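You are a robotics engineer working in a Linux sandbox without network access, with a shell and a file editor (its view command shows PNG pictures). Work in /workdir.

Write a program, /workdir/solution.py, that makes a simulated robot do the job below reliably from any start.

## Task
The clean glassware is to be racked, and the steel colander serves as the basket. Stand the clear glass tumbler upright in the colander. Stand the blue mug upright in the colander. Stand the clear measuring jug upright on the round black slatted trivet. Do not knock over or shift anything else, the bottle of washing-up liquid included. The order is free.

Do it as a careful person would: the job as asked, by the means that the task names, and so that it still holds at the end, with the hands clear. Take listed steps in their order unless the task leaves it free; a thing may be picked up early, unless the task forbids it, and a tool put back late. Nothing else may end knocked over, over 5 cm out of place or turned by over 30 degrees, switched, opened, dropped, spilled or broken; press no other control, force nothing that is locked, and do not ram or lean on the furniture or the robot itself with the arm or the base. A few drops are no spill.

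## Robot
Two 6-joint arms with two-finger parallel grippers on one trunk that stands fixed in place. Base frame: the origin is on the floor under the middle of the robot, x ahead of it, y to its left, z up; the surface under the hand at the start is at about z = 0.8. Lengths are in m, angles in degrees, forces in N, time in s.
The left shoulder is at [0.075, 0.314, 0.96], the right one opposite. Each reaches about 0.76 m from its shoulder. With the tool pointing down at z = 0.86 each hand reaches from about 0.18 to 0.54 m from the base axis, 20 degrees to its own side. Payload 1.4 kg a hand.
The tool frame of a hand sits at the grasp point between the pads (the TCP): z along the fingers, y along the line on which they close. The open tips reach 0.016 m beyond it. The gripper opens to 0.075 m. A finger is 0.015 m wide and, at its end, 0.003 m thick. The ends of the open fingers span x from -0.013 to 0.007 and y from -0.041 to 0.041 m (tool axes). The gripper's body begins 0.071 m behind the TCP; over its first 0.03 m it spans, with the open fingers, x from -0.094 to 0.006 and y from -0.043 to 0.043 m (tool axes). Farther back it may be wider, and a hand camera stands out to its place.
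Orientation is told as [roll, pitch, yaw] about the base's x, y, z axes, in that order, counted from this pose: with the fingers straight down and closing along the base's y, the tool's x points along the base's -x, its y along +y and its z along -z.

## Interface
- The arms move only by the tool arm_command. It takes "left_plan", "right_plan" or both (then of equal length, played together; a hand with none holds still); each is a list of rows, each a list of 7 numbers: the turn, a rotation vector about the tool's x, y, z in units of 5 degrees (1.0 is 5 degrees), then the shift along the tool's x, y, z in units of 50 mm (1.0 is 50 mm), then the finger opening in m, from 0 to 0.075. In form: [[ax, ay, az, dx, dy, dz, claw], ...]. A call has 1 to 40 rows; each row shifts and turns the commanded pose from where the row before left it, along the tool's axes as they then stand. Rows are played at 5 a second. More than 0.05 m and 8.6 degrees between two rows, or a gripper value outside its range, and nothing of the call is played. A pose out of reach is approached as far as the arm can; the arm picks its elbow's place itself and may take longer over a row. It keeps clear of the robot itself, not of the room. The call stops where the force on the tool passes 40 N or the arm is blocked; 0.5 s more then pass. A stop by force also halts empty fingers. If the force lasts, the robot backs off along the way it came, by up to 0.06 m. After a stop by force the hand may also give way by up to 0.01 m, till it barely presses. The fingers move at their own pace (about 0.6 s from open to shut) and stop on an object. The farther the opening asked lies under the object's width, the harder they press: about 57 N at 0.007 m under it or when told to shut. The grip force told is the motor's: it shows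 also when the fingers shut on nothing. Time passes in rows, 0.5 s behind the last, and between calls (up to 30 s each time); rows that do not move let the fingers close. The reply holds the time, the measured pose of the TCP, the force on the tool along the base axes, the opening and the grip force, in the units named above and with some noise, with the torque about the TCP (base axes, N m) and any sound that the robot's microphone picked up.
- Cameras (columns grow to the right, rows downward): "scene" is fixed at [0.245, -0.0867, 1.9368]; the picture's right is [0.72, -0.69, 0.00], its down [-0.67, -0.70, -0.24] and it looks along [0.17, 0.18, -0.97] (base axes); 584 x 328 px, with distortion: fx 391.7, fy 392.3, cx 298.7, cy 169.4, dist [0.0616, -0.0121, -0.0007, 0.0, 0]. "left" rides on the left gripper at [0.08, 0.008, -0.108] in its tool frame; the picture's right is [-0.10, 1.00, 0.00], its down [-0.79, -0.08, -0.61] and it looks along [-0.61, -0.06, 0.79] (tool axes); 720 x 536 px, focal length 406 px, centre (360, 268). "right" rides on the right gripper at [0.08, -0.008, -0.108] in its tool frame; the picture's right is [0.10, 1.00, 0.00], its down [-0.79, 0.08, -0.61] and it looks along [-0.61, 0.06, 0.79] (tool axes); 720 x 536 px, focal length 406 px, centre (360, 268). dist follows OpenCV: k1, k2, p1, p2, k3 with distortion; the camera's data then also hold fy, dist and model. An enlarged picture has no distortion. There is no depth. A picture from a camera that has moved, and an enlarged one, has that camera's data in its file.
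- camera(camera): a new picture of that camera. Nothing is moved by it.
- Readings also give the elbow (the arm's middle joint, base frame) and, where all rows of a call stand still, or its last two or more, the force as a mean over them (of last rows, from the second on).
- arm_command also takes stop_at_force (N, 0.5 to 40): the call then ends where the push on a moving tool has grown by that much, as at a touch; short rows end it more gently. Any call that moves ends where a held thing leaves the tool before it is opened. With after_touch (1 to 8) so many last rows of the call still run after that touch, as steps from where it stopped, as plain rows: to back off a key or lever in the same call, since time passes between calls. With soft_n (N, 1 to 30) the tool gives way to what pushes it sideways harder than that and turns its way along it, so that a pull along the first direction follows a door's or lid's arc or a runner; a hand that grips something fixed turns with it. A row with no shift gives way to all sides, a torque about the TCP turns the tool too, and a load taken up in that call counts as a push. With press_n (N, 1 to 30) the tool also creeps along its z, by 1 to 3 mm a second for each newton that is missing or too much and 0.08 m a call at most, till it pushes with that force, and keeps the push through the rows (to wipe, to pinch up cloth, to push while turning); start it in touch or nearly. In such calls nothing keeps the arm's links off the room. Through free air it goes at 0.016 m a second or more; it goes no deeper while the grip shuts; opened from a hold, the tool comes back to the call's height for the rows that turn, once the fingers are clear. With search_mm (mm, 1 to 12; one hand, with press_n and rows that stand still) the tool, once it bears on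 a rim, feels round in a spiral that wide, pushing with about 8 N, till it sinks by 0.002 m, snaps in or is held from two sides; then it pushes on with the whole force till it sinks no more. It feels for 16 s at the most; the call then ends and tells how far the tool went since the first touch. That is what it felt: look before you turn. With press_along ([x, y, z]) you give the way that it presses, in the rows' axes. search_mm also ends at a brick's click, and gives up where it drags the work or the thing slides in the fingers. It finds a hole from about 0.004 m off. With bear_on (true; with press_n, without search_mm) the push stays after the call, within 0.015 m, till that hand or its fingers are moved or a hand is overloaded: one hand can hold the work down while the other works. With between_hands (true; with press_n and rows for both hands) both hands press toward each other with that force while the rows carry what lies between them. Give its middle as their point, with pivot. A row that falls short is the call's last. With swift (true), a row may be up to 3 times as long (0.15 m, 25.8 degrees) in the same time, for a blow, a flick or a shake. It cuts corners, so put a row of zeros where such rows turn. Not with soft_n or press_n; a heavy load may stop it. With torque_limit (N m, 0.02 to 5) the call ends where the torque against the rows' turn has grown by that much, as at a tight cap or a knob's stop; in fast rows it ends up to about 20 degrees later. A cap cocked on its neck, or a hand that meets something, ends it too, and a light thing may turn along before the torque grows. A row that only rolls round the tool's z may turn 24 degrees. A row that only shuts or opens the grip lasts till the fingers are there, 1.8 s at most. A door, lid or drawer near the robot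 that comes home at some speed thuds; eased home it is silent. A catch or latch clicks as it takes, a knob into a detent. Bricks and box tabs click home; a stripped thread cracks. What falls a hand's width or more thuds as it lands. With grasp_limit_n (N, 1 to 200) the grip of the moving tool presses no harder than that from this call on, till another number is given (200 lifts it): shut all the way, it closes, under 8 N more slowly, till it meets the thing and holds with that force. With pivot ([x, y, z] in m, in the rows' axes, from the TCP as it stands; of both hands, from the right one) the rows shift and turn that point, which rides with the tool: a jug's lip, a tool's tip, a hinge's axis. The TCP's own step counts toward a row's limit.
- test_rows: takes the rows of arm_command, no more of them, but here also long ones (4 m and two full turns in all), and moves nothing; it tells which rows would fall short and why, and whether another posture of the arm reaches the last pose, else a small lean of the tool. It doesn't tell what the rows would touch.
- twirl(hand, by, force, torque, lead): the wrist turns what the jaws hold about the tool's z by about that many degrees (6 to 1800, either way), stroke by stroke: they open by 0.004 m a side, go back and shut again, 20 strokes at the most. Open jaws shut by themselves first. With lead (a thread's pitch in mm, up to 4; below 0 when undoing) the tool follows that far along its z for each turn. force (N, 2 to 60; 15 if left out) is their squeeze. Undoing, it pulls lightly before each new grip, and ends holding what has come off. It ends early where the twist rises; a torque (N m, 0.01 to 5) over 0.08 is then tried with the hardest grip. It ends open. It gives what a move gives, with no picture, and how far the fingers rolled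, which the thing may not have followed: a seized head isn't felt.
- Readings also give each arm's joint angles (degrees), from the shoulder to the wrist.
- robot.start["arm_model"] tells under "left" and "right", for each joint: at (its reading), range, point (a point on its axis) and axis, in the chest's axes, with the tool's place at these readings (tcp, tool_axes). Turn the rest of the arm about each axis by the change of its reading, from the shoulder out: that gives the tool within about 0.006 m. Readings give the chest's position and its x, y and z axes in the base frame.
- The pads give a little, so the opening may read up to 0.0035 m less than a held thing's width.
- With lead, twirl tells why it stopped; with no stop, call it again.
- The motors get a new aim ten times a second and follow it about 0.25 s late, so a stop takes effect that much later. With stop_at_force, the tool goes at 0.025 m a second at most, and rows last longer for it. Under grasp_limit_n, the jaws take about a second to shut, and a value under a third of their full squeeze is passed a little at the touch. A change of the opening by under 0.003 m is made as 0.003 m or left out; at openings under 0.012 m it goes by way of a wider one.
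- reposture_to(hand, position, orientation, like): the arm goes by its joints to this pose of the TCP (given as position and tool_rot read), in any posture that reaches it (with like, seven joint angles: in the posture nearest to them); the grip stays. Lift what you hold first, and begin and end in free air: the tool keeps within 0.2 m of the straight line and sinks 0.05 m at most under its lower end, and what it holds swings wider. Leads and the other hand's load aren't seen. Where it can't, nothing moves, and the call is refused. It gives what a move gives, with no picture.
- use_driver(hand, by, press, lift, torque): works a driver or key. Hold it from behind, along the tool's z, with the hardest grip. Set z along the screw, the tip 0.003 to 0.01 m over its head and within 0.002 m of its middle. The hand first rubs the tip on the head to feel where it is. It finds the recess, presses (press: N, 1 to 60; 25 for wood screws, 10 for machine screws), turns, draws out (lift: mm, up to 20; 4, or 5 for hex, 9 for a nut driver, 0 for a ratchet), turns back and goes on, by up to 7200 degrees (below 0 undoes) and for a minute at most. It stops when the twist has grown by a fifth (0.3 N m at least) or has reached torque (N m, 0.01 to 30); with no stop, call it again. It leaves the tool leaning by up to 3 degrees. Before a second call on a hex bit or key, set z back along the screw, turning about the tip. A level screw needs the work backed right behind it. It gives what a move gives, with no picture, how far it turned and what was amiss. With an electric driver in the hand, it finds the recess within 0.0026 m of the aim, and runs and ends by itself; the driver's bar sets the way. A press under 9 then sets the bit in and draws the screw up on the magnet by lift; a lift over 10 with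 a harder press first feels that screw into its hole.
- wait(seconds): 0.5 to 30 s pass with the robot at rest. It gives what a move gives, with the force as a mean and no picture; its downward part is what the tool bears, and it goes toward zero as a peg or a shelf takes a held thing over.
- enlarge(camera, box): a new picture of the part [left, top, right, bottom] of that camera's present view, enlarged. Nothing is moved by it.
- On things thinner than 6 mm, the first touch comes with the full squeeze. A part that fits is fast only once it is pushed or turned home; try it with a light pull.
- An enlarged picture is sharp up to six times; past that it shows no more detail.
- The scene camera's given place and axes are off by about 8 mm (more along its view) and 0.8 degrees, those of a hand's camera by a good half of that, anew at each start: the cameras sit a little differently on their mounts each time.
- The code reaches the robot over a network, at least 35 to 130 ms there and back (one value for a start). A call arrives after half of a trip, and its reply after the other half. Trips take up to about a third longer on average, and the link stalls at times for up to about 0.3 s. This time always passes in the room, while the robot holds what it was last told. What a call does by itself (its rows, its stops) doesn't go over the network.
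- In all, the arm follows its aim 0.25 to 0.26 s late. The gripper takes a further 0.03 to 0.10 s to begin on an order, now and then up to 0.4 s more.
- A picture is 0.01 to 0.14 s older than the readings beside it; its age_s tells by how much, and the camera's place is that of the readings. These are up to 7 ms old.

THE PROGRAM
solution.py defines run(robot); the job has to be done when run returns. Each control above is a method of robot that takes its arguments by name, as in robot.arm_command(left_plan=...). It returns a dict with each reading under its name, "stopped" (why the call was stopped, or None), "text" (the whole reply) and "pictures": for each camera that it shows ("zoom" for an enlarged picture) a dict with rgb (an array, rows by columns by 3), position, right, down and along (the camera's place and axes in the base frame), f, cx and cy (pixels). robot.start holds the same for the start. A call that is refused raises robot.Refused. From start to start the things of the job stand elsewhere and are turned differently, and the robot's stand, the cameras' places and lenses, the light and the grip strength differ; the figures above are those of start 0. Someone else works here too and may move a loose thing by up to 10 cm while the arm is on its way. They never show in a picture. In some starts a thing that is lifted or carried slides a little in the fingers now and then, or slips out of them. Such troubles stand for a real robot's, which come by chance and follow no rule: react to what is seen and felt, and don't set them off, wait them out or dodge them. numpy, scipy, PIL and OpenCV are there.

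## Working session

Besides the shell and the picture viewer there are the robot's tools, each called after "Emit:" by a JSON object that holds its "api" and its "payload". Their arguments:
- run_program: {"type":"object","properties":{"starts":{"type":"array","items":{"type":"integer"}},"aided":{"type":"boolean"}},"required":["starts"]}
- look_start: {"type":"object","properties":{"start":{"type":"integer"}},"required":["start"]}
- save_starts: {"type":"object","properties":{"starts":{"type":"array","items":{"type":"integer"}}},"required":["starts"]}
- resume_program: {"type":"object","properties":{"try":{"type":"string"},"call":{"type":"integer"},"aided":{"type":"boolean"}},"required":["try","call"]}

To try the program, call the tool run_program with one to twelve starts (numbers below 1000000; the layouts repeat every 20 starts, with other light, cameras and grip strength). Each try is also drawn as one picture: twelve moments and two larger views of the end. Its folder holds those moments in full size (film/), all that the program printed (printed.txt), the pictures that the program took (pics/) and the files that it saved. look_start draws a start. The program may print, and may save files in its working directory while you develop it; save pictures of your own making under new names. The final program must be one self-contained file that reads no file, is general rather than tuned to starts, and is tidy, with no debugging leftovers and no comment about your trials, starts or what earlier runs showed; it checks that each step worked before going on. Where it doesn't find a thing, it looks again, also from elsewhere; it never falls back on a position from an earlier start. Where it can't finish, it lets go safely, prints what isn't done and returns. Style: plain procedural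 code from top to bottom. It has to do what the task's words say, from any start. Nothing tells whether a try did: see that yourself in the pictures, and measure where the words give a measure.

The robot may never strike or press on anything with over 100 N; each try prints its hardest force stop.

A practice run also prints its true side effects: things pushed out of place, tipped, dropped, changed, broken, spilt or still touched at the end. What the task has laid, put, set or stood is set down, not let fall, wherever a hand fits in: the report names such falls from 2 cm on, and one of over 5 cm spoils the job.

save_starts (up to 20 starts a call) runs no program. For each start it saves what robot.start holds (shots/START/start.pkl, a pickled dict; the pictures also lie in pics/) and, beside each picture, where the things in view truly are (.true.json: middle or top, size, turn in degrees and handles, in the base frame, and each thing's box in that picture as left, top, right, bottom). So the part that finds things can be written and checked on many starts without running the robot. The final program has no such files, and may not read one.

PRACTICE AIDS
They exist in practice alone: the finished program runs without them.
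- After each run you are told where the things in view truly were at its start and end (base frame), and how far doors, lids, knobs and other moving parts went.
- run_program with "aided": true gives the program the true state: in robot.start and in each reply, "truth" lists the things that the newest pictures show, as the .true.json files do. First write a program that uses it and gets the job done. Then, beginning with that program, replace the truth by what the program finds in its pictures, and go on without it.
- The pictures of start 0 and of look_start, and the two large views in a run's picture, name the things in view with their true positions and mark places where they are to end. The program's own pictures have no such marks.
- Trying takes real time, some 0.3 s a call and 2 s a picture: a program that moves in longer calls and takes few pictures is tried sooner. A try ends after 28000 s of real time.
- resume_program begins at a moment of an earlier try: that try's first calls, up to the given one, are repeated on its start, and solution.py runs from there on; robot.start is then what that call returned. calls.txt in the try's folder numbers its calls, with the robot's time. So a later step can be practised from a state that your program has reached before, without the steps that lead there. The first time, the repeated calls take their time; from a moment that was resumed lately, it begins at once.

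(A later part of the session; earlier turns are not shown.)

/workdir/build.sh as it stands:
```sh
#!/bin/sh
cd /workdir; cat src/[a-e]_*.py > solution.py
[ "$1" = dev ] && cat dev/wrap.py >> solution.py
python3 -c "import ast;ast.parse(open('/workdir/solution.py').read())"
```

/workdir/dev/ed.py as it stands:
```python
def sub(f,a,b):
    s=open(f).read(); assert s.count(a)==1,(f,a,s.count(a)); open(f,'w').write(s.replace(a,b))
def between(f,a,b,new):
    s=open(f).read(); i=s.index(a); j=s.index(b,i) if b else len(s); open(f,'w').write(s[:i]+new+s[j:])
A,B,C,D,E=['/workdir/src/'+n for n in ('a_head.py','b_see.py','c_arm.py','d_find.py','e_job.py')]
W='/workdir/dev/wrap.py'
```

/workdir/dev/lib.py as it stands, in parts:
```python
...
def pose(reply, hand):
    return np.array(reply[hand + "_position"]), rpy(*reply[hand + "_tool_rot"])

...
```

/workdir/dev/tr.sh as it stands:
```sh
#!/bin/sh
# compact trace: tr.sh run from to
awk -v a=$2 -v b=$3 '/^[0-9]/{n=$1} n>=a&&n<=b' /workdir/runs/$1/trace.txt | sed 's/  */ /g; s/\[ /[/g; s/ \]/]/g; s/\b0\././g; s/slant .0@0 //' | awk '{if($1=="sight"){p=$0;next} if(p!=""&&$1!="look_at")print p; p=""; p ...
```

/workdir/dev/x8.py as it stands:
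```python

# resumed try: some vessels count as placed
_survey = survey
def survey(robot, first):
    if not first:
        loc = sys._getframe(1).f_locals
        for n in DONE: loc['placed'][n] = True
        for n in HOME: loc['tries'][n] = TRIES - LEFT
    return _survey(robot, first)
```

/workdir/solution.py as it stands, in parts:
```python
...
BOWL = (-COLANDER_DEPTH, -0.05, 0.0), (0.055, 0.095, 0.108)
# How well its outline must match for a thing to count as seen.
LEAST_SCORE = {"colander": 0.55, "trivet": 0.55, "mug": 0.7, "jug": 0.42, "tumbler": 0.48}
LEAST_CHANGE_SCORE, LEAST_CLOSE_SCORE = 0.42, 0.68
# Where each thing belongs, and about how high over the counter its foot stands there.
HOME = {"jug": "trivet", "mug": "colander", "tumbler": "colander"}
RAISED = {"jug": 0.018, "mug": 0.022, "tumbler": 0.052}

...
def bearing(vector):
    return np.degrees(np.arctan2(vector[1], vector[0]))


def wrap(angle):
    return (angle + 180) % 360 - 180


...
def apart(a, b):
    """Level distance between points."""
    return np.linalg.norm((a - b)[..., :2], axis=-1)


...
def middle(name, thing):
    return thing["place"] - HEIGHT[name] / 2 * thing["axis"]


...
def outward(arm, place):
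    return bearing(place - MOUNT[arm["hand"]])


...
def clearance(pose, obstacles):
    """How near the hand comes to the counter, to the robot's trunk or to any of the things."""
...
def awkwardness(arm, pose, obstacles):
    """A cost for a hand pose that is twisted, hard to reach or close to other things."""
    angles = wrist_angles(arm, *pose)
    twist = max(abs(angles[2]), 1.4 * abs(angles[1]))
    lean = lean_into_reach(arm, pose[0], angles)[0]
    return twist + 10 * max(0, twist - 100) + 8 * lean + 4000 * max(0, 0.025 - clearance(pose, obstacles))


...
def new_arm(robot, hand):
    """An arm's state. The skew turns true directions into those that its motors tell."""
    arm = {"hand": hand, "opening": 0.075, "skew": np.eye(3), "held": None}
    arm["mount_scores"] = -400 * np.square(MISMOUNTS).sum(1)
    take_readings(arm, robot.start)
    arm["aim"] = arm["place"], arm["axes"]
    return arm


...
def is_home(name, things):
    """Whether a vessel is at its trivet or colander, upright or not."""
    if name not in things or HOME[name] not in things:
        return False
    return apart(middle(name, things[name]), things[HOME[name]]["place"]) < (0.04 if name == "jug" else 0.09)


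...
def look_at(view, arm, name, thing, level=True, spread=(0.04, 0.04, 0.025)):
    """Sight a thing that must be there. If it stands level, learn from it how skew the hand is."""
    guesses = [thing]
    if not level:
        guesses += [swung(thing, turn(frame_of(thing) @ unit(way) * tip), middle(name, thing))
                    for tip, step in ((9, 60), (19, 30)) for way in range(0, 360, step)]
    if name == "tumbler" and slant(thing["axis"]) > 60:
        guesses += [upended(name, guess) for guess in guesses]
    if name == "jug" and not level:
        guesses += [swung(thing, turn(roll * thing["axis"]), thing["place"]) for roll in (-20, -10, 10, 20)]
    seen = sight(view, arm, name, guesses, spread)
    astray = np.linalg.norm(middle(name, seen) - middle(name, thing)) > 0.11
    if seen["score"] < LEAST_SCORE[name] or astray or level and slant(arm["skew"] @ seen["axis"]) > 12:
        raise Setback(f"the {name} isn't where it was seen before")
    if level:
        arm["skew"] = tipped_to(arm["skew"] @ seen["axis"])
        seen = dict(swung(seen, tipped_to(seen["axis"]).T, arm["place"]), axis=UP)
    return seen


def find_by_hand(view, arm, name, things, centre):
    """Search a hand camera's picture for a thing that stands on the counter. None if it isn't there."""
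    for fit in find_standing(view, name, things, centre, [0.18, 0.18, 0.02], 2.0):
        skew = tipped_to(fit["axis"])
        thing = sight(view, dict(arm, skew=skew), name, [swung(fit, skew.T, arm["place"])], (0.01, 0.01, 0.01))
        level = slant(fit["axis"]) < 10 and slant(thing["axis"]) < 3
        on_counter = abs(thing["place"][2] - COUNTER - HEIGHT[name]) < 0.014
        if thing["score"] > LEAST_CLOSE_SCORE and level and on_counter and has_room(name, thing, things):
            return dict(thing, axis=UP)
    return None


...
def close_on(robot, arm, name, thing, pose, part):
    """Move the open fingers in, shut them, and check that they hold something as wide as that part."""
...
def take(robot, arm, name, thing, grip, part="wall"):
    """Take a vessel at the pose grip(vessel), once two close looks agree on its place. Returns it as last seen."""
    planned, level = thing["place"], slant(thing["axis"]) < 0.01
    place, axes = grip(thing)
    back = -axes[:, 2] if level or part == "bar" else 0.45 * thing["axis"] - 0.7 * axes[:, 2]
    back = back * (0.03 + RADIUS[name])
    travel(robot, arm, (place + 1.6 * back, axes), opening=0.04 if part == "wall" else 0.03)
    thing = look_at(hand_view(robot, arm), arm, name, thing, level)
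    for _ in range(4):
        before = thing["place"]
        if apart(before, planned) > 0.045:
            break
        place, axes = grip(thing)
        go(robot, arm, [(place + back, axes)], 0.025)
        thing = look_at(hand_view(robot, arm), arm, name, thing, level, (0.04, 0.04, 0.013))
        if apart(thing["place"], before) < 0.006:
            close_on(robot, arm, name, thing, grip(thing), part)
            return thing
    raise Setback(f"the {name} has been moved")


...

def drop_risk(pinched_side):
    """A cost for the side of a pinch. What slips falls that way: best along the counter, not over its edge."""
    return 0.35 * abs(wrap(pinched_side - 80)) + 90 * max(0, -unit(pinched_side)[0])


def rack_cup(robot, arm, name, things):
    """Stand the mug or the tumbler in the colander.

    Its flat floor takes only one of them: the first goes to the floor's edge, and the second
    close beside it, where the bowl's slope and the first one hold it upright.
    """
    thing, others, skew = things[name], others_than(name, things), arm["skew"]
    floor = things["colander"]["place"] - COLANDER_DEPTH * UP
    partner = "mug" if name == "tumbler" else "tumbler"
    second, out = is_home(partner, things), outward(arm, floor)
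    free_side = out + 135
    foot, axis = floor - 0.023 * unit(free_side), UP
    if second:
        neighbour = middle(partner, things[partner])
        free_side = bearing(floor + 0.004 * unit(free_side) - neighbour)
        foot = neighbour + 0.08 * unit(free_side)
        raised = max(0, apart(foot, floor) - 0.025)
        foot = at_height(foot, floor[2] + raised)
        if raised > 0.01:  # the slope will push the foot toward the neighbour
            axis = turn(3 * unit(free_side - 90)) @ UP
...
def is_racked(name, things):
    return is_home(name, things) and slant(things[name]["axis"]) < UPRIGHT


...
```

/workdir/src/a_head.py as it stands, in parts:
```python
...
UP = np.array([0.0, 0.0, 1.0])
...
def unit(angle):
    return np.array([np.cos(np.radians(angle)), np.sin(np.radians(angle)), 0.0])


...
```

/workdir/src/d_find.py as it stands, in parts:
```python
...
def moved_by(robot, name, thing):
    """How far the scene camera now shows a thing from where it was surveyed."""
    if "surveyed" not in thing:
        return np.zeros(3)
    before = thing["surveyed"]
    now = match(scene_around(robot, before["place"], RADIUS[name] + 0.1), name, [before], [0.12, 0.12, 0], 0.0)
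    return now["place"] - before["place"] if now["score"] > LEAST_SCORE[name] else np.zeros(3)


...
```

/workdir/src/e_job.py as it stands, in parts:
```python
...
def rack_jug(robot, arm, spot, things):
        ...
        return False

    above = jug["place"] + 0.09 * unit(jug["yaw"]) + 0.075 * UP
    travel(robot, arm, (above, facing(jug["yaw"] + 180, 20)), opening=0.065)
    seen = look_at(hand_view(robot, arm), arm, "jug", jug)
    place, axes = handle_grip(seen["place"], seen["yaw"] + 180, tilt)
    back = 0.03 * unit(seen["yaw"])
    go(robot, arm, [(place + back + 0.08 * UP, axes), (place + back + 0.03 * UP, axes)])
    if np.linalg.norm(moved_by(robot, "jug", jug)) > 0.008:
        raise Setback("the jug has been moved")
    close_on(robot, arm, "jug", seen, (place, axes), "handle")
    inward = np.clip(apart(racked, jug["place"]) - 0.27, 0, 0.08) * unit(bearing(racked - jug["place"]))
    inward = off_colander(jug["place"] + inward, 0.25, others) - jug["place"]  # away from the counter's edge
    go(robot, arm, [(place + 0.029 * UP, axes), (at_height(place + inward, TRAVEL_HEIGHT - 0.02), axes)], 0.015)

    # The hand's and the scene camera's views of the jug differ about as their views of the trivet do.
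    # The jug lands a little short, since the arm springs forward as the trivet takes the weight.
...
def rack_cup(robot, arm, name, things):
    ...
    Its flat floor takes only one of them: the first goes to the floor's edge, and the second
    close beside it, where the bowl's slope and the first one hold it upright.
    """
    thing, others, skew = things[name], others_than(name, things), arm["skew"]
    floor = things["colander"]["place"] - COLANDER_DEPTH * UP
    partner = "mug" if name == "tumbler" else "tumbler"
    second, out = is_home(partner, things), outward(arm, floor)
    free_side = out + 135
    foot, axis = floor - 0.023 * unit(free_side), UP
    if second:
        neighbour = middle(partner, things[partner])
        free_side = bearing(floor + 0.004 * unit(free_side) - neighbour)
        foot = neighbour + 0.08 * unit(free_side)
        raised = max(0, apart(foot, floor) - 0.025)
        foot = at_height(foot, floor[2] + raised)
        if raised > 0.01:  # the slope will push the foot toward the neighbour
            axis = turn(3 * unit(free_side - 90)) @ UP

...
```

View /tmp/f.png

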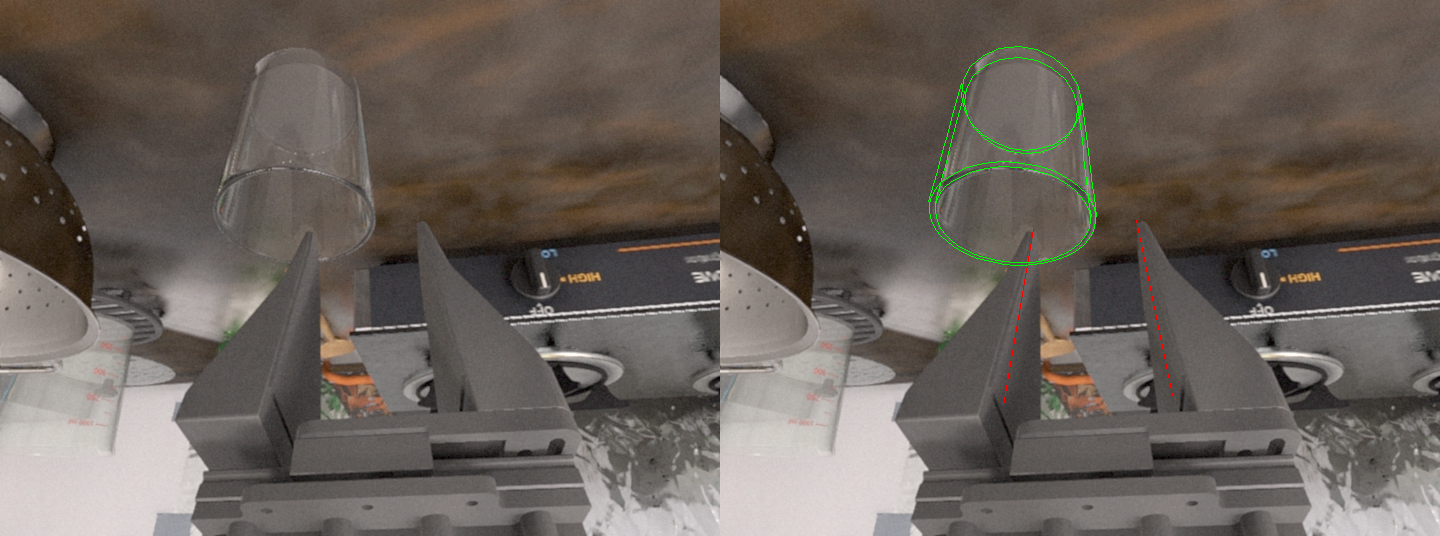

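```bash
cd /workdir; for f in runs/01[0-9]*/trace.txt; do grep -B1 "isn't where" $f | grep sight | sed 's/  */ /g' | cut -c1-120; done; echo; for f in runs/01[0-9]*/trace.txt; do grep -h "look_at" $f | sed 's/  */ /g; s/\[ /[/g' | awk '{gsub(/[\[\]]/,""); if(sqrt($7*$7+$8*$8)>28) print}' | cut -c1-130; done | head -20
```

```text
 sight tumbler [ 0.649 -0.07 1.082] err [ 98. -448. 198.] slant 5.8@165 yaw -28 s 0.26
 sight tumbler [ 0.749 -0.14 0.817] err [ 198. -518. -67.] slant 28.1@45 yaw -15 s 0.58
 sight tumbler [ 0.666 -0.139 0.806] err [ 115. -517. -78.] slant 5.0@33 yaw 9 s 0.20
 sight tumbler [ 0.774 -0.215 0.819] err [ 223. -593. -65.] slant 12.8@-129 yaw 1 s 0.17
 sight jug [ 0.629 -0.275 0.913] err [ 55. -50. -32.] slant 4.4@-160 yaw 79 s 0.35
 sight jug [ 0.587 -0.236 0.944] err [ 12. -11. -1.] slant 0.9@-28 yaw 86 s 0.40
 sight jug [ 0.586 -0.234 0.944] err [ 12. -10. -0.] slant 1.0@22 yaw 82 s 0.40
 sight jug [ 0.587 -0.234 0.944] err [ 12. -10. -1.] slant 0.8@16 yaw 85 s 0.39
 sight jug [ 0.586 -0.236 0.944] err [ 11. -12. -0.] slant 1.6@-80 yaw 88 s 0.40
 sight jug [ 0.587 -0.234 0.944] err [ 12. -10. -0.] slant 1.0@25 yaw 84 s 0.39
 sight mug [0.365 0.403 0.924] err [-40. -84. 30.] slant 5.2@92 yaw 172 s 0.39
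 sight jug [ 0.646 -0.252 0.977] err [ 205. -123. 42.] slant 10.6@-131 yaw -11 s 0.34
 sight jug [ 0.688 -0.249 0.971] err [ 248. -120. 37.] slant 10.3@-50 yaw -13 s 0.37
 sight mug [0.323 0.467 0.901] err [-9. -1. 22.] slant 8.2@104 yaw -177 s 0.53
 sight mug [0.366 0.435 0.829] err [ 34. -33. -50.] slant 90.5@-30 yaw 131 s 0.68
 sight mug [0.327 0.463 0.897] err [-5. -5. 19.] slant 6.8@88 yaw -174 s 0.53
 sight mug [0.32 0.469 0.904] err [-12. 1. 26.] slant 9.6@108 yaw -172 s 0.53
 sight mug [0.366 0.435 0.805] err [ 34. -33. -73.] slant 90.2@-30 yaw 135 s 0.62
 sight jug [ 0.437 -0.269 0.94 ] err [ 8. -3. -4.] slant 1.9@-150 yaw 61 s 0.34
 sight mug [0.349 0.379 0.84 ] err [ 21. -40. -38.] slant 90.0@-62 yaw 5 s 0.66
 sight jug [ 0.421 -0.284 0.94 ] err [-5. 2. -5.] slant 1.1@-27 yaw -79 s 0.30
 sight jug [ 0.422 -0.283 0.941] err [-4. 3. -4.] slant 0.4@63 yaw -79 s 0.35
 sight jug [ 0.421 -0.282 0.942] err [-5. 3. -2.] slant 0.3@33 yaw -77 s 0.41
 sight mug [0.387 0.294 0.864] err [-25. -43. -52.] slant 87.5@-72 yaw -132 s 0.43
 sight mug [0.339 0.327 0.908] err [-74. -9. -7.] slant 60.2@-145 yaw 100 s 0.65
 sight mug [0.38 0.292 0.865] err [-32. -44. -51.] slant 87.3@-76 yaw -138 s 0.45
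 sight mug [0.348 0.323 0.916] err [-65. -13. 0.] slant 34.5@-125 yaw 15 s 0.70
 sight mug [0.386 0.293 0.862] err [-26. -43. -54.] slant 88.3@-73 yaw -135 s 0.44
 sight mug [0.345 0.329 0.905] err [-68. -7. -11.] slant 59.6@-161 yaw 83 s 0.63
 sight mug [0.376 0.313 0.892] err [-36. -23. -23.] slant 40.9@-102 yaw -157 s 0.60
 sight jug [ 0.514 -0.283 0.955] err [-10. 3. 11.] slant 1.9@-42 yaw 110 s 0.41
 sight jug [ 0.518 -0.282 0.956] err [-6. 4. 12.] slant 0.6@63 yaw 113 s 0.41
 sight jug [ 0.518 -0.282 0.956] err [-7. 4. 11.] slant 0.2@-156 yaw 112 s 0.40
 sight jug [ 0.813 -0.228 0.921] err [621. 359. 800.] slant 14.8@7 yaw -20 s 0.31
 sight jug [ 0.795 -0.239 0.931] err [603. 348. 810.] slant 10.8@30 yaw -17 s 0.16
 sight jug [ 0.807 -0.227 0.909] err [615. 360. 789.] slant 14.8@-36 yaw -16 s 0.21
 sight jug [ 0.813 -0.225 0.913] err [621. 361. 793.] slant 24.8@12 yaw -17 s 0.29
 sight jug [ 0.759 -0.236 0.945] err [567. 351. 824.] slant 13.3@36 yaw -10 s 0.18
 sight tumbler [ 0.38 -0.48 0.851] err [-7721. 43674. 60802.] slant 69.2@-13 yaw -112 s 0.23

 look_at tumbler 0.478 0.365 0.889 err -73. -13. 5. slant 0.0@0 yaw -3 s 0.52 skew 8.9@-135
 look_at tumbler 0.486 0.373 0.871 err -65. -5. -13. slant 0.0@0 yaw -0 s 0.43 skew 12.5@-176
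 look_at tumbler 0.669 -0.169 0.833 err 118. -547. -51. slant 0.0@0 yaw 12 s 0.36 skew 7.3@170
 look_at tumbler 0.68 -0.168 0.822 err 129. -546. -62. slant 0.0@0 yaw 14 s 0.34 skew 4.6@163
 look_at tumbler 0.76 -0.211 0.814 err 209. -589. -70. slant 0.0@0 yaw 4 s 0.37 skew 5.1@-166
 look_at tumbler 0.651 -0.211 0.858 err 100. -589. -26. slant 0.0@0 yaw 14 s 0.54 skew 10.3@-137
 look_at tumbler 0.684 -0.213 0.867 err 133. -591. -17. slant 0.0@0 yaw 15 s 0.43 skew 10.2@-77
 look_at mug 0.364 0.432 0.82  err 32. -36. -58. slant 89.8@-30 yaw 133 s 0.73 skew 3.8@-15
 look_at mug 0.364 0.431 0.817 err 32. -37. -61. slant 89.2@-30 yaw 130 s 0.74 skew 3.8@-14
 look_at jug 0.479 -0.131 0.866 err 26. 62. -58. slant 84.2@70 yaw -76 s 0.53 skew 1.3@-57
 look_at jug 0.485 -0.124 0.856 err 32. 69. -67. slant 84.0@71 yaw -86 s 0.54 skew 1.3@-57
 look_at jug 0.481 -0.126 0.86  err 28. 67. -64. slant 83.6@72 yaw -72 s 0.52 skew 1.3@-57
 look_at jug 0.483 -0.129 0.86  err 30. 64. -63. slant 85.6@70 yaw -10 s 0.76 skew 1.3@-57
 look_at jug 0.481 -0.114 0.857 err 28. 79. -66. slant 85.9@71 yaw -7 s 0.56 skew 1.3@-57
 look_at jug 0.479 -0.116 0.859 err 26. 77. -64. slant 85.8@70 yaw -8 s 0.61 skew 1.3@-57
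 look_at mug 0.356 0.352 0.839 err 28. -19. -39. slant 94.6@-43 yaw 21 s 1.22 skew 3.8@163
 look_at mug 0.355 0.34 0.841 err 26. -31. -37. slant 103.5@-47 yaw 15 s 0.88 skew 3.8@163
 look_at mug 0.353 0.34 0.839 err 24. -32. -39. slant 103.4@-46 yaw 12 s 0.83 skew 3.8@163
 look_at mug 0.346 0.395 0.841 err 18. -24. -38. slant 97.1@-59 yaw 4 s 1.45 skew 3.8@161
 look_at mug 0.305 0.459 0.853 err -24. 40. -25. slant 87.7@118 yaw 54 s 1.03 skew 3.8@161
```

View /workdir/runs/026_start122/film.png

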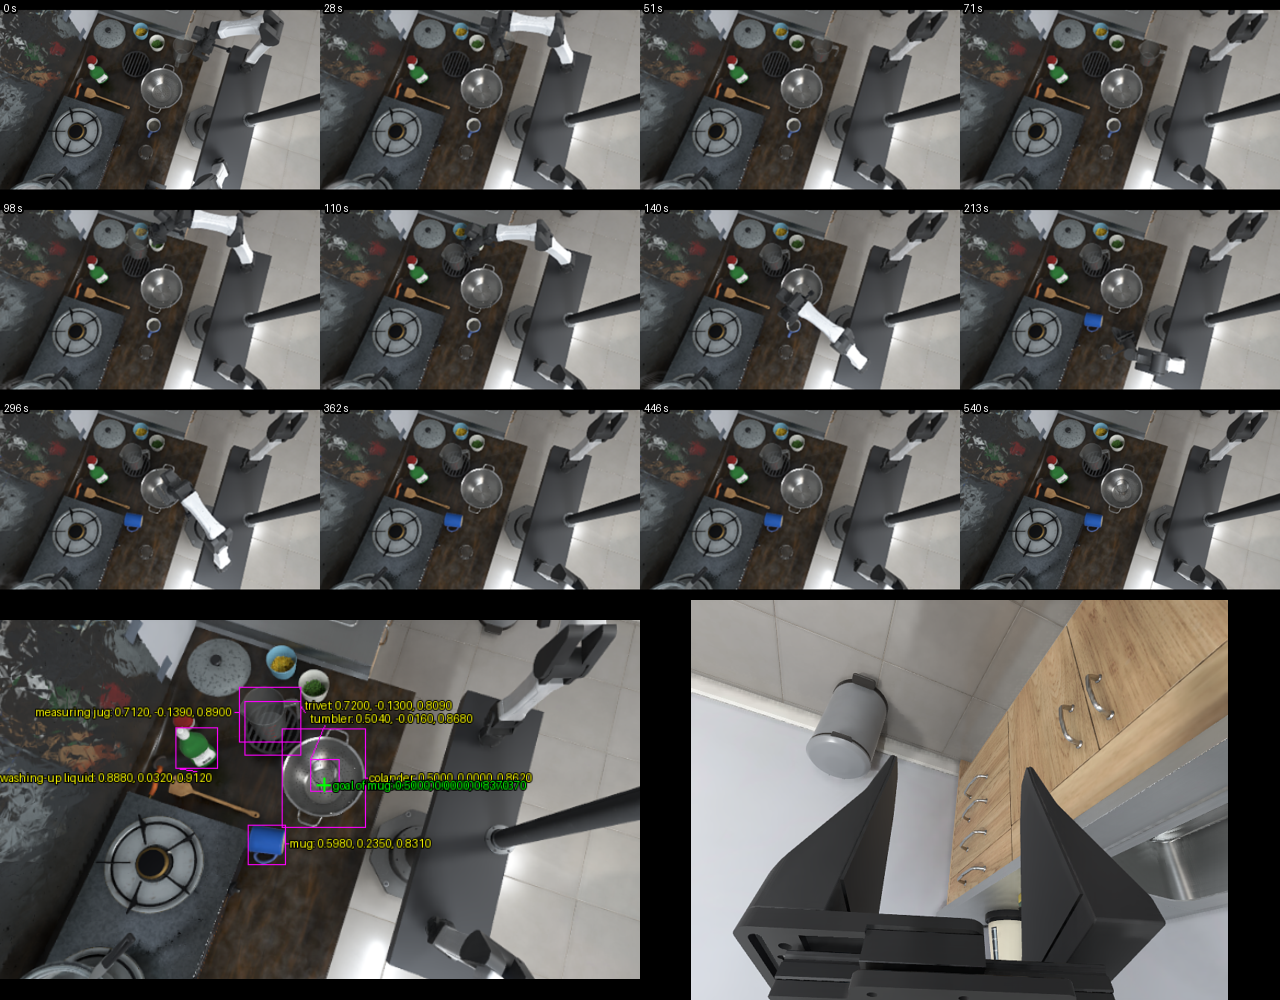

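```bash
cd /workdir; cat > /tmp/e.py <<'EOF'
import sys; sys.path.insert(0,'/workdir/dev')
from ed import *
between(A,'# How well its outline must match','# Where each thing belongs','''# How well its outline must match for a thing to count as found, and as seen again from close by.
LEAST_SCORE = {"colander": 0.55, "trivet": 0.55, "mug": 0.7, "jug": 0.42, "tumbler": 0.48}
LEAST_CLOSE_SCORE = {"colander": 0.55, "mug": 0.7, "jug": 0.39, "tumbler": 0.4}
# The same for a thing that has fallen over, and for one that only a hand's camera finds.
LEAST_FALLEN_SCORE, LEAST_SEARCH_SCORE = 0.42, 0.68
''')
sub(D,'LEAST_CHANGE_SCORE','LEAST_FALLEN_SCORE')
sub(D,'> LEAST_CLOSE_SCORE and','> LEAST_SEARCH_SCORE and')
sub(D,'seen["score"] < LEAST_SCORE[name] or astray','seen["score"] < LEAST_CLOSE_SCORE[name] or astray')
sub(C,'''    """A cost for a hand pose that is twisted, hard to reach or close to other things."""''','''    """A cost for a hand pose that is twisted, hard to reach, close to other things, or has missed its grip before."""''')
sub(C,'''    return twist + 10 * max(0, twist - 100) + 8 * lean + 4000 * max(0, 0.025 - clearance(pose, obstacles))
''','''    misses = sum(np.linalg.norm(pose[0] - miss) < 0.015 for miss in arm["misses"])
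    crowding = max(0, 0.025 - clearance(pose, obstacles))
    return twist + 10 * max(0, twist - 100) + 8 * lean + 4000 * crowding + 50 * misses
''')
sub(C,'"skew": np.eye(3), "held": None}','"skew": np.eye(3), "held": None, "misses": []}')
sub(E,'''    place, axes = grip(thing)
    back = -axes[:, 2] if level''','''    place, axes = grip(thing)
    arm["misses"].append(place)
    back = -axes[:, 2] if level''')
sub(E,'''            close_on(robot, arm, name, thing, grip(thing), part)
''','''            close_on(robot, arm, name, thing, grip(thing), part)
            arm["misses"].clear()
''')
sub(A,'''RAISED = {''','''PARTNER = {"mug": "tumbler", "tumbler": "mug"}
RAISED = {''')
sub(A,'# Where each thing belongs, and about','# Where each thing belongs, with which other one, and about')
sub(E,'''    partner = "mug" if name == "tumbler" else "tumbler"
    second, out = is_home(partner, things), outward(arm, floor)
    free_side = out + 135
''','''    partner, out = PARTNER[name], outward(arm, floor)
    second, free_side = is_home(partner, things), out + 135
''')
sub(E,'''def drop_risk(''','''def leaves_room(name, things):
    """Whether a cup stands far enough aside in the colander for the other one, with its handle out of the way."""
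    cup, colander = middle(name, things[name]), things["colander"]["place"]
    handle_aside = name != "mug" or abs(wrap(things[name]["yaw"] - bearing(colander - cup))) > 45
    return apart(cup, colander) > 0.012 and handle_aside


def drop_risk(''')
sub(E,'''    rack_cup(robot, arm, name, things)
    return True
''','''    if is_racked(PARTNER[name], things) and not leaves_room(PARTNER[name], things) and not is_home(name, things):
        rack_cup(robot, arm, PARTNER[name], things)
        return False
    rack_cup(robot, arm, name, things)
    return True
''')
EOF
python3 /tmp/e.py; ./build.sh dev; cat dev/x8.py >> solution.py; echo "DONE=['jug','mug']; LEFT=3" >> solution.py
```

```text
(no output)
```

Emit:
{"api": "resume_program", "payload": {"try": "026_start125", "call": 122, "aided": true}}

```text
start 125: the program ran to its end; ended at 325 s after 92 calls; force stops 0; side effects: none; picture: runs/031_start125/film.png
truly, at the start (base frame, m): tumbler middle [0.521, 0.272, 0.846], turned 168.0 degrees; colander middle [0.486, 0.048, 0.862], turned 171.0 degrees; mug middle [0.412, 0.432, 0.847], turned 152.0 degrees; measuring jug middle [0.48, -0.272, 0.872], turned -65.0 degrees; trivet middle [0.77, -0.08, 0.809], turned -90.0 degrees; washing-up liquid middle [0.932, 0.057, 0.912], turned 107.0 degrees; top counter unit drawer middle [0.61, 0.605, 0.684], slid to 0.0 (shut 0.0, open 0.475); cup of peas middle [0.68, -0.24, 0.838], turned -90.0 degrees; right burner knob middle [0.689, 0.432, 0.851], turned to 0.0 degrees (shut 0.0, open 160.0)
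truly, at the end (base frame, m): tumbler middle [0.476, 0.096, 0.895], turned 136.0 degrees; colander middle [0.486, 0.048, 0.862], turned 171.0 degrees; mug middle [0.506, 0.017, 0.87], turned -15.0 degrees; measuring jug middle [0.766, -0.082, 0.89], turned -163.0 degrees; trivet middle [0.77, -0.08, 0.809], turned -90.0 degrees; washing-up liquid middle [0.932, 0.057, 0.912], turned 107.0 degrees
truly, parts that move: top counter unit drawer slides from 0 (shut) to 475 (open) mm: 0 at the start, 0 to 0 on the way, 0 at the end; right burner knob turns from 0 (shut) to 160 (open) degrees: 0 at the start, 0 to 0 on the way, 0 at the end
END jug off 0.010 z 0.818 tilt 0; mug off 0.026 z 0.823 tilt 1; tumbler off 0.049 z 0.849 tilt 4; m-t 0.075
```

```bash
cd /workdir; dev/tr.sh 031_start125 10 62 170 | grep -v "set_down l2\|let_go"
```

```text
10 t203 view_from_above l20 [.39 .094 1.024] e [2 -3 -1] [0 -20 -31] F [5 -3 2] w .075 
 mount left (9, -1, -9)
 look_at colander [.479 .046 .937] err [-7. -2. 13.] yaw 2 s .97 skew 4.6@168
 look_at mug [.481 .038 .927] err [-3. -4. 11.] slant .2@-44 yaw -3 s 1.04 skew 4.6@168
== work tumbler
12 t208 take l10 [.468 .079 1.022] e [4 -2 0] [1 -24 -22] F [5 -2 3] w .042 tum[.521 .272 .892]t0 mug[.484 .041 .916]t0 
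 look_at mug [.482 .038 .931] err [-2. -3. 15.] slant 3.0@-19 yaw -15 s 1.42 skew 4.6@168
14 t211 take l3 [.476 .076 .99] e [3 -2 10] [1 -23 -22] F [-1 -1 2] w .0389 tum[.521 .272 .892]t0 mug[.484 .041 .916]t0 
 look_at mug [.484 .036 .927] err [-. -6. 11.] slant 2.0@-22 yaw -18 s .95 skew 4.6@168
16 t215 close_on l8 [.494 .067 .912] e [3 -2 11] [1 -23 -22] F [-1 0 1] w .0389 tum[.521 .272 .892]t0 mug[.484 .041 .916]t0 
17 t217 close_on l3 [.491 .07 .9] e [4 -2 9] [1 -23 -22] F [1 -2 2] w .0389 tum[.521 .272 .892]t0 mug[.484 .041 .916]t0 
18 t220 close_on l1 [.49 .07 .897] e [3 -2 6] [1 -22 -22] F [-4 1 0] w .0088 tum[.521 .272 .892]t0 mug[.48 .044 .917]t2 
19 t223 rack_cup l14 [.499 .066 1.042] e [10 -4 -15] [1 -28 -22] F [6 -3 -1] w .0088 tum[.521 .272 .892]t0 mug[.49 .04 1.058]t6 
 sight mug [.488 .035 1.073] err [-2. -5. 15.] slant 5.1@134 yaw -16 s .79
 check_hold mug slid 1 swung 2 depth 30
21 t225 rack_cup l3 [.499 .059 1.039] e [0 4 -18] [5 -28 -32] F [11 -6 2] w .0088 tum[.521 .272 .892]t0 mug[.487 .036 1.056]t6 
 moved_by colander [.001 .006 .]
24 t227 rack_cup l4 [.5 .062 1.029] e [-1 1 -8] [5 -26 -32] F [8 -5 2] w .0088 tum[.521 .272 .892]t0 mug[.485 .038 1.044]t4 
 sight mug [.484 .031 1.057] err [-. -7. 15.] slant 3.1@166 yaw -23 s .79
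 check_hold mug slid 2 swung 0 depth 28
26 t230 set_down l9 [.5 .063 .936] e [-1 2 -15] [4 -20 -32] F [4 -3 -2] w .0088 tum[.521 .272 .892]t0 mug[.485 .039 .953]t2 
27 t232 set_down l5 [.5 .061 .924] e [-2 3 -17] [4 -23 -32] F [7 -4 -2] w .0088 tum[.521 .272 .892]t0 mug[.486 .037 .942]t0 
38 t250 park l26 [.153 .553 1.071] e [0 -1 1] [-4 -16 71] F [1 2 3] w .0318 tum[.521 .272 .892]t0 mug[.485 .037 .916]t0 
 survey col [.473 .045 .925] 1.11 | tri [.752 -.08 .818] 1.22 | mug [.47 .04 .917] 1.48 y-21 | jug [.766 -.078 .963] .88 y-163 | tum [.504 .272 .892] .83
48 t260 view_from_above l20 [.39 .094 1.024] e [2 -3 0] [1 -24 -32] F [4 -3 2] w .075 tum[.521 .272 .892]t0 mug[.485 .037 .916]t0 
 mount left (8, -1, -6)
 look_at colander [.48 .045 .936] err [-6. -3. 12.] yaw -1 s .94 skew 4.6@165
 look_at mug [.483 .033 .927] err [-2. -4. 10.] slant .3@178 yaw -26 s 1.10 skew 4.6@165
== work tumbler
50 t266 take l12 [.465 .308 .967] e [3 -2 1] [-1 -24 -3] F [5 0 2] w .0401 tum[.521 .272 .892]t0 mug[.485 .037 .916]t0 
 look_at tumbler [.515 .276 .902] err [-6. 4. 10.] yaw 5 s .54 skew 4.8@-166
52 t268 take l3 [.486 .311 .941] e [-1 -2 3] [1 -25 -3] F [-4 0 -1] w .0401 tum[.521 .272 .892]t0 mug[.485 .037 .916]t0 
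 look_at tumbler [.517 .274 .9] err [-4. 2. 8.] yaw 18 s .51 skew 5.3@-160
54 t271 close_on l7 [.517 .307 .88] e [3 -2 8] [2 -26 -4] F [-4 1 0] w .0401 tum[.521 .272 .892]t0 mug[.485 .037 .916]t0 
55 t272 close_on l3 [.514 .308 .872] e [4 -3 9] [2 -25 -4] F [1 0 2] w .0401 tum[.521 .272 .892]t0 mug[.485 .037 .916]t0 
56 t275 close_on l1 [.512 .308 .869] e [2 -3 6] [2 -25 -4] F [-4 0 0] w .0075 tum[.513 .272 .892]t1 mug[.485 .037 .916]t0 
57 t279 rack_cup l15 [.512 .308 1.052] e [0 0 -4] [3 -24 -4] F [-5 0 -4] w .0075 tum[.512 .274 1.074]t2 mug[.485 .037 .916]t0 
 sight tumbler [.512 .274 1.083] err [. . 9.] slant 1.6@11 yaw 28 s .58
 check_hold tumbler slid 1 swung 1 depth 31
59 t282 rack_cup l8 [.476 .141 1.04] e [1 -2 -13] [2 -22 -22] F [8 -3 1] w .0075 tum[.466 .113 1.061]t3 mug[.485 .037 .916]t0 
 moved_by colander [.002 .003 .]
62 t283 rack_cup l2 [.478 .142 1.026] e [1 0 -8] [4 -21 -22] F [5 0 0] w .0075 tum[.469 .116 1.046]t5 mug[.485 .037 .916]t0 
 sight tumbler [.469 .108 1.055] err [. -8. 9.] slant 4.2@-62 yaw 12 s .57
 check_hold tumbler slid -0 swung 0 depth 31
```

```bash
cd /workdir; for n in colander trivet jug; do grep -h "moved_by $n" runs/01[68]*/trace.txt | sed 's/.*\[//; s/\]//' | awk '{printf "%.0f\n", 1000*sqrt($1*$1+$2*$2)}' | sort -n | tr '\n' ' '; echo; done; cat > /tmp/e.py <<'EOF'
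import sys; sys.path.insert(0,'/workdir/dev')
from ed import *
sub(D,'''    """How far the scene camera now shows a thing from where it was surveyed."""''','''    """How far the scene camera now shows a thing from where it was surveyed, if that is clearly more than nothing."""''')
sub(D,'''    return now["place"] - before["place"] if now["score"] > LEAST_SCORE[name] else np.zeros(3)
''','''    moved = now["score"] > LEAST_SCORE[name] and apart(now["place"], before["place"]) > 0.008
    return now["place"] - before["place"] if moved else np.zeros(3)
''')
sub(E,'''if np.linalg.norm(moved_by(robot, "jug", jug)) > 0.008:''','''if moved_by(robot, "jug", jug).any():''')
sub(E,'''    foot, axis = floor - 0.023 * unit(free_side), UP
''','''    foot, axis = floor - (0.03 if is_home(name, things) else 0.024) * unit(free_side), UP
''')
EOF
python3 /tmp/e.py; ./build.sh dev
```

```text
0 0 1 1 1 1 1 1 1 1 1 1 1 1 1 1 2 2 2 2 2 2 3 3 4 4 4 4 4 4 4 4 4 5 6 7 8 9 
0 0 0 0 0 0 0 0 0 0 0 0 0 0 1 2 3 
0 0 0 0 0 0 0 0 0 0 0 0 0 0 1 1 1 1 2 76 80 83 84 
```

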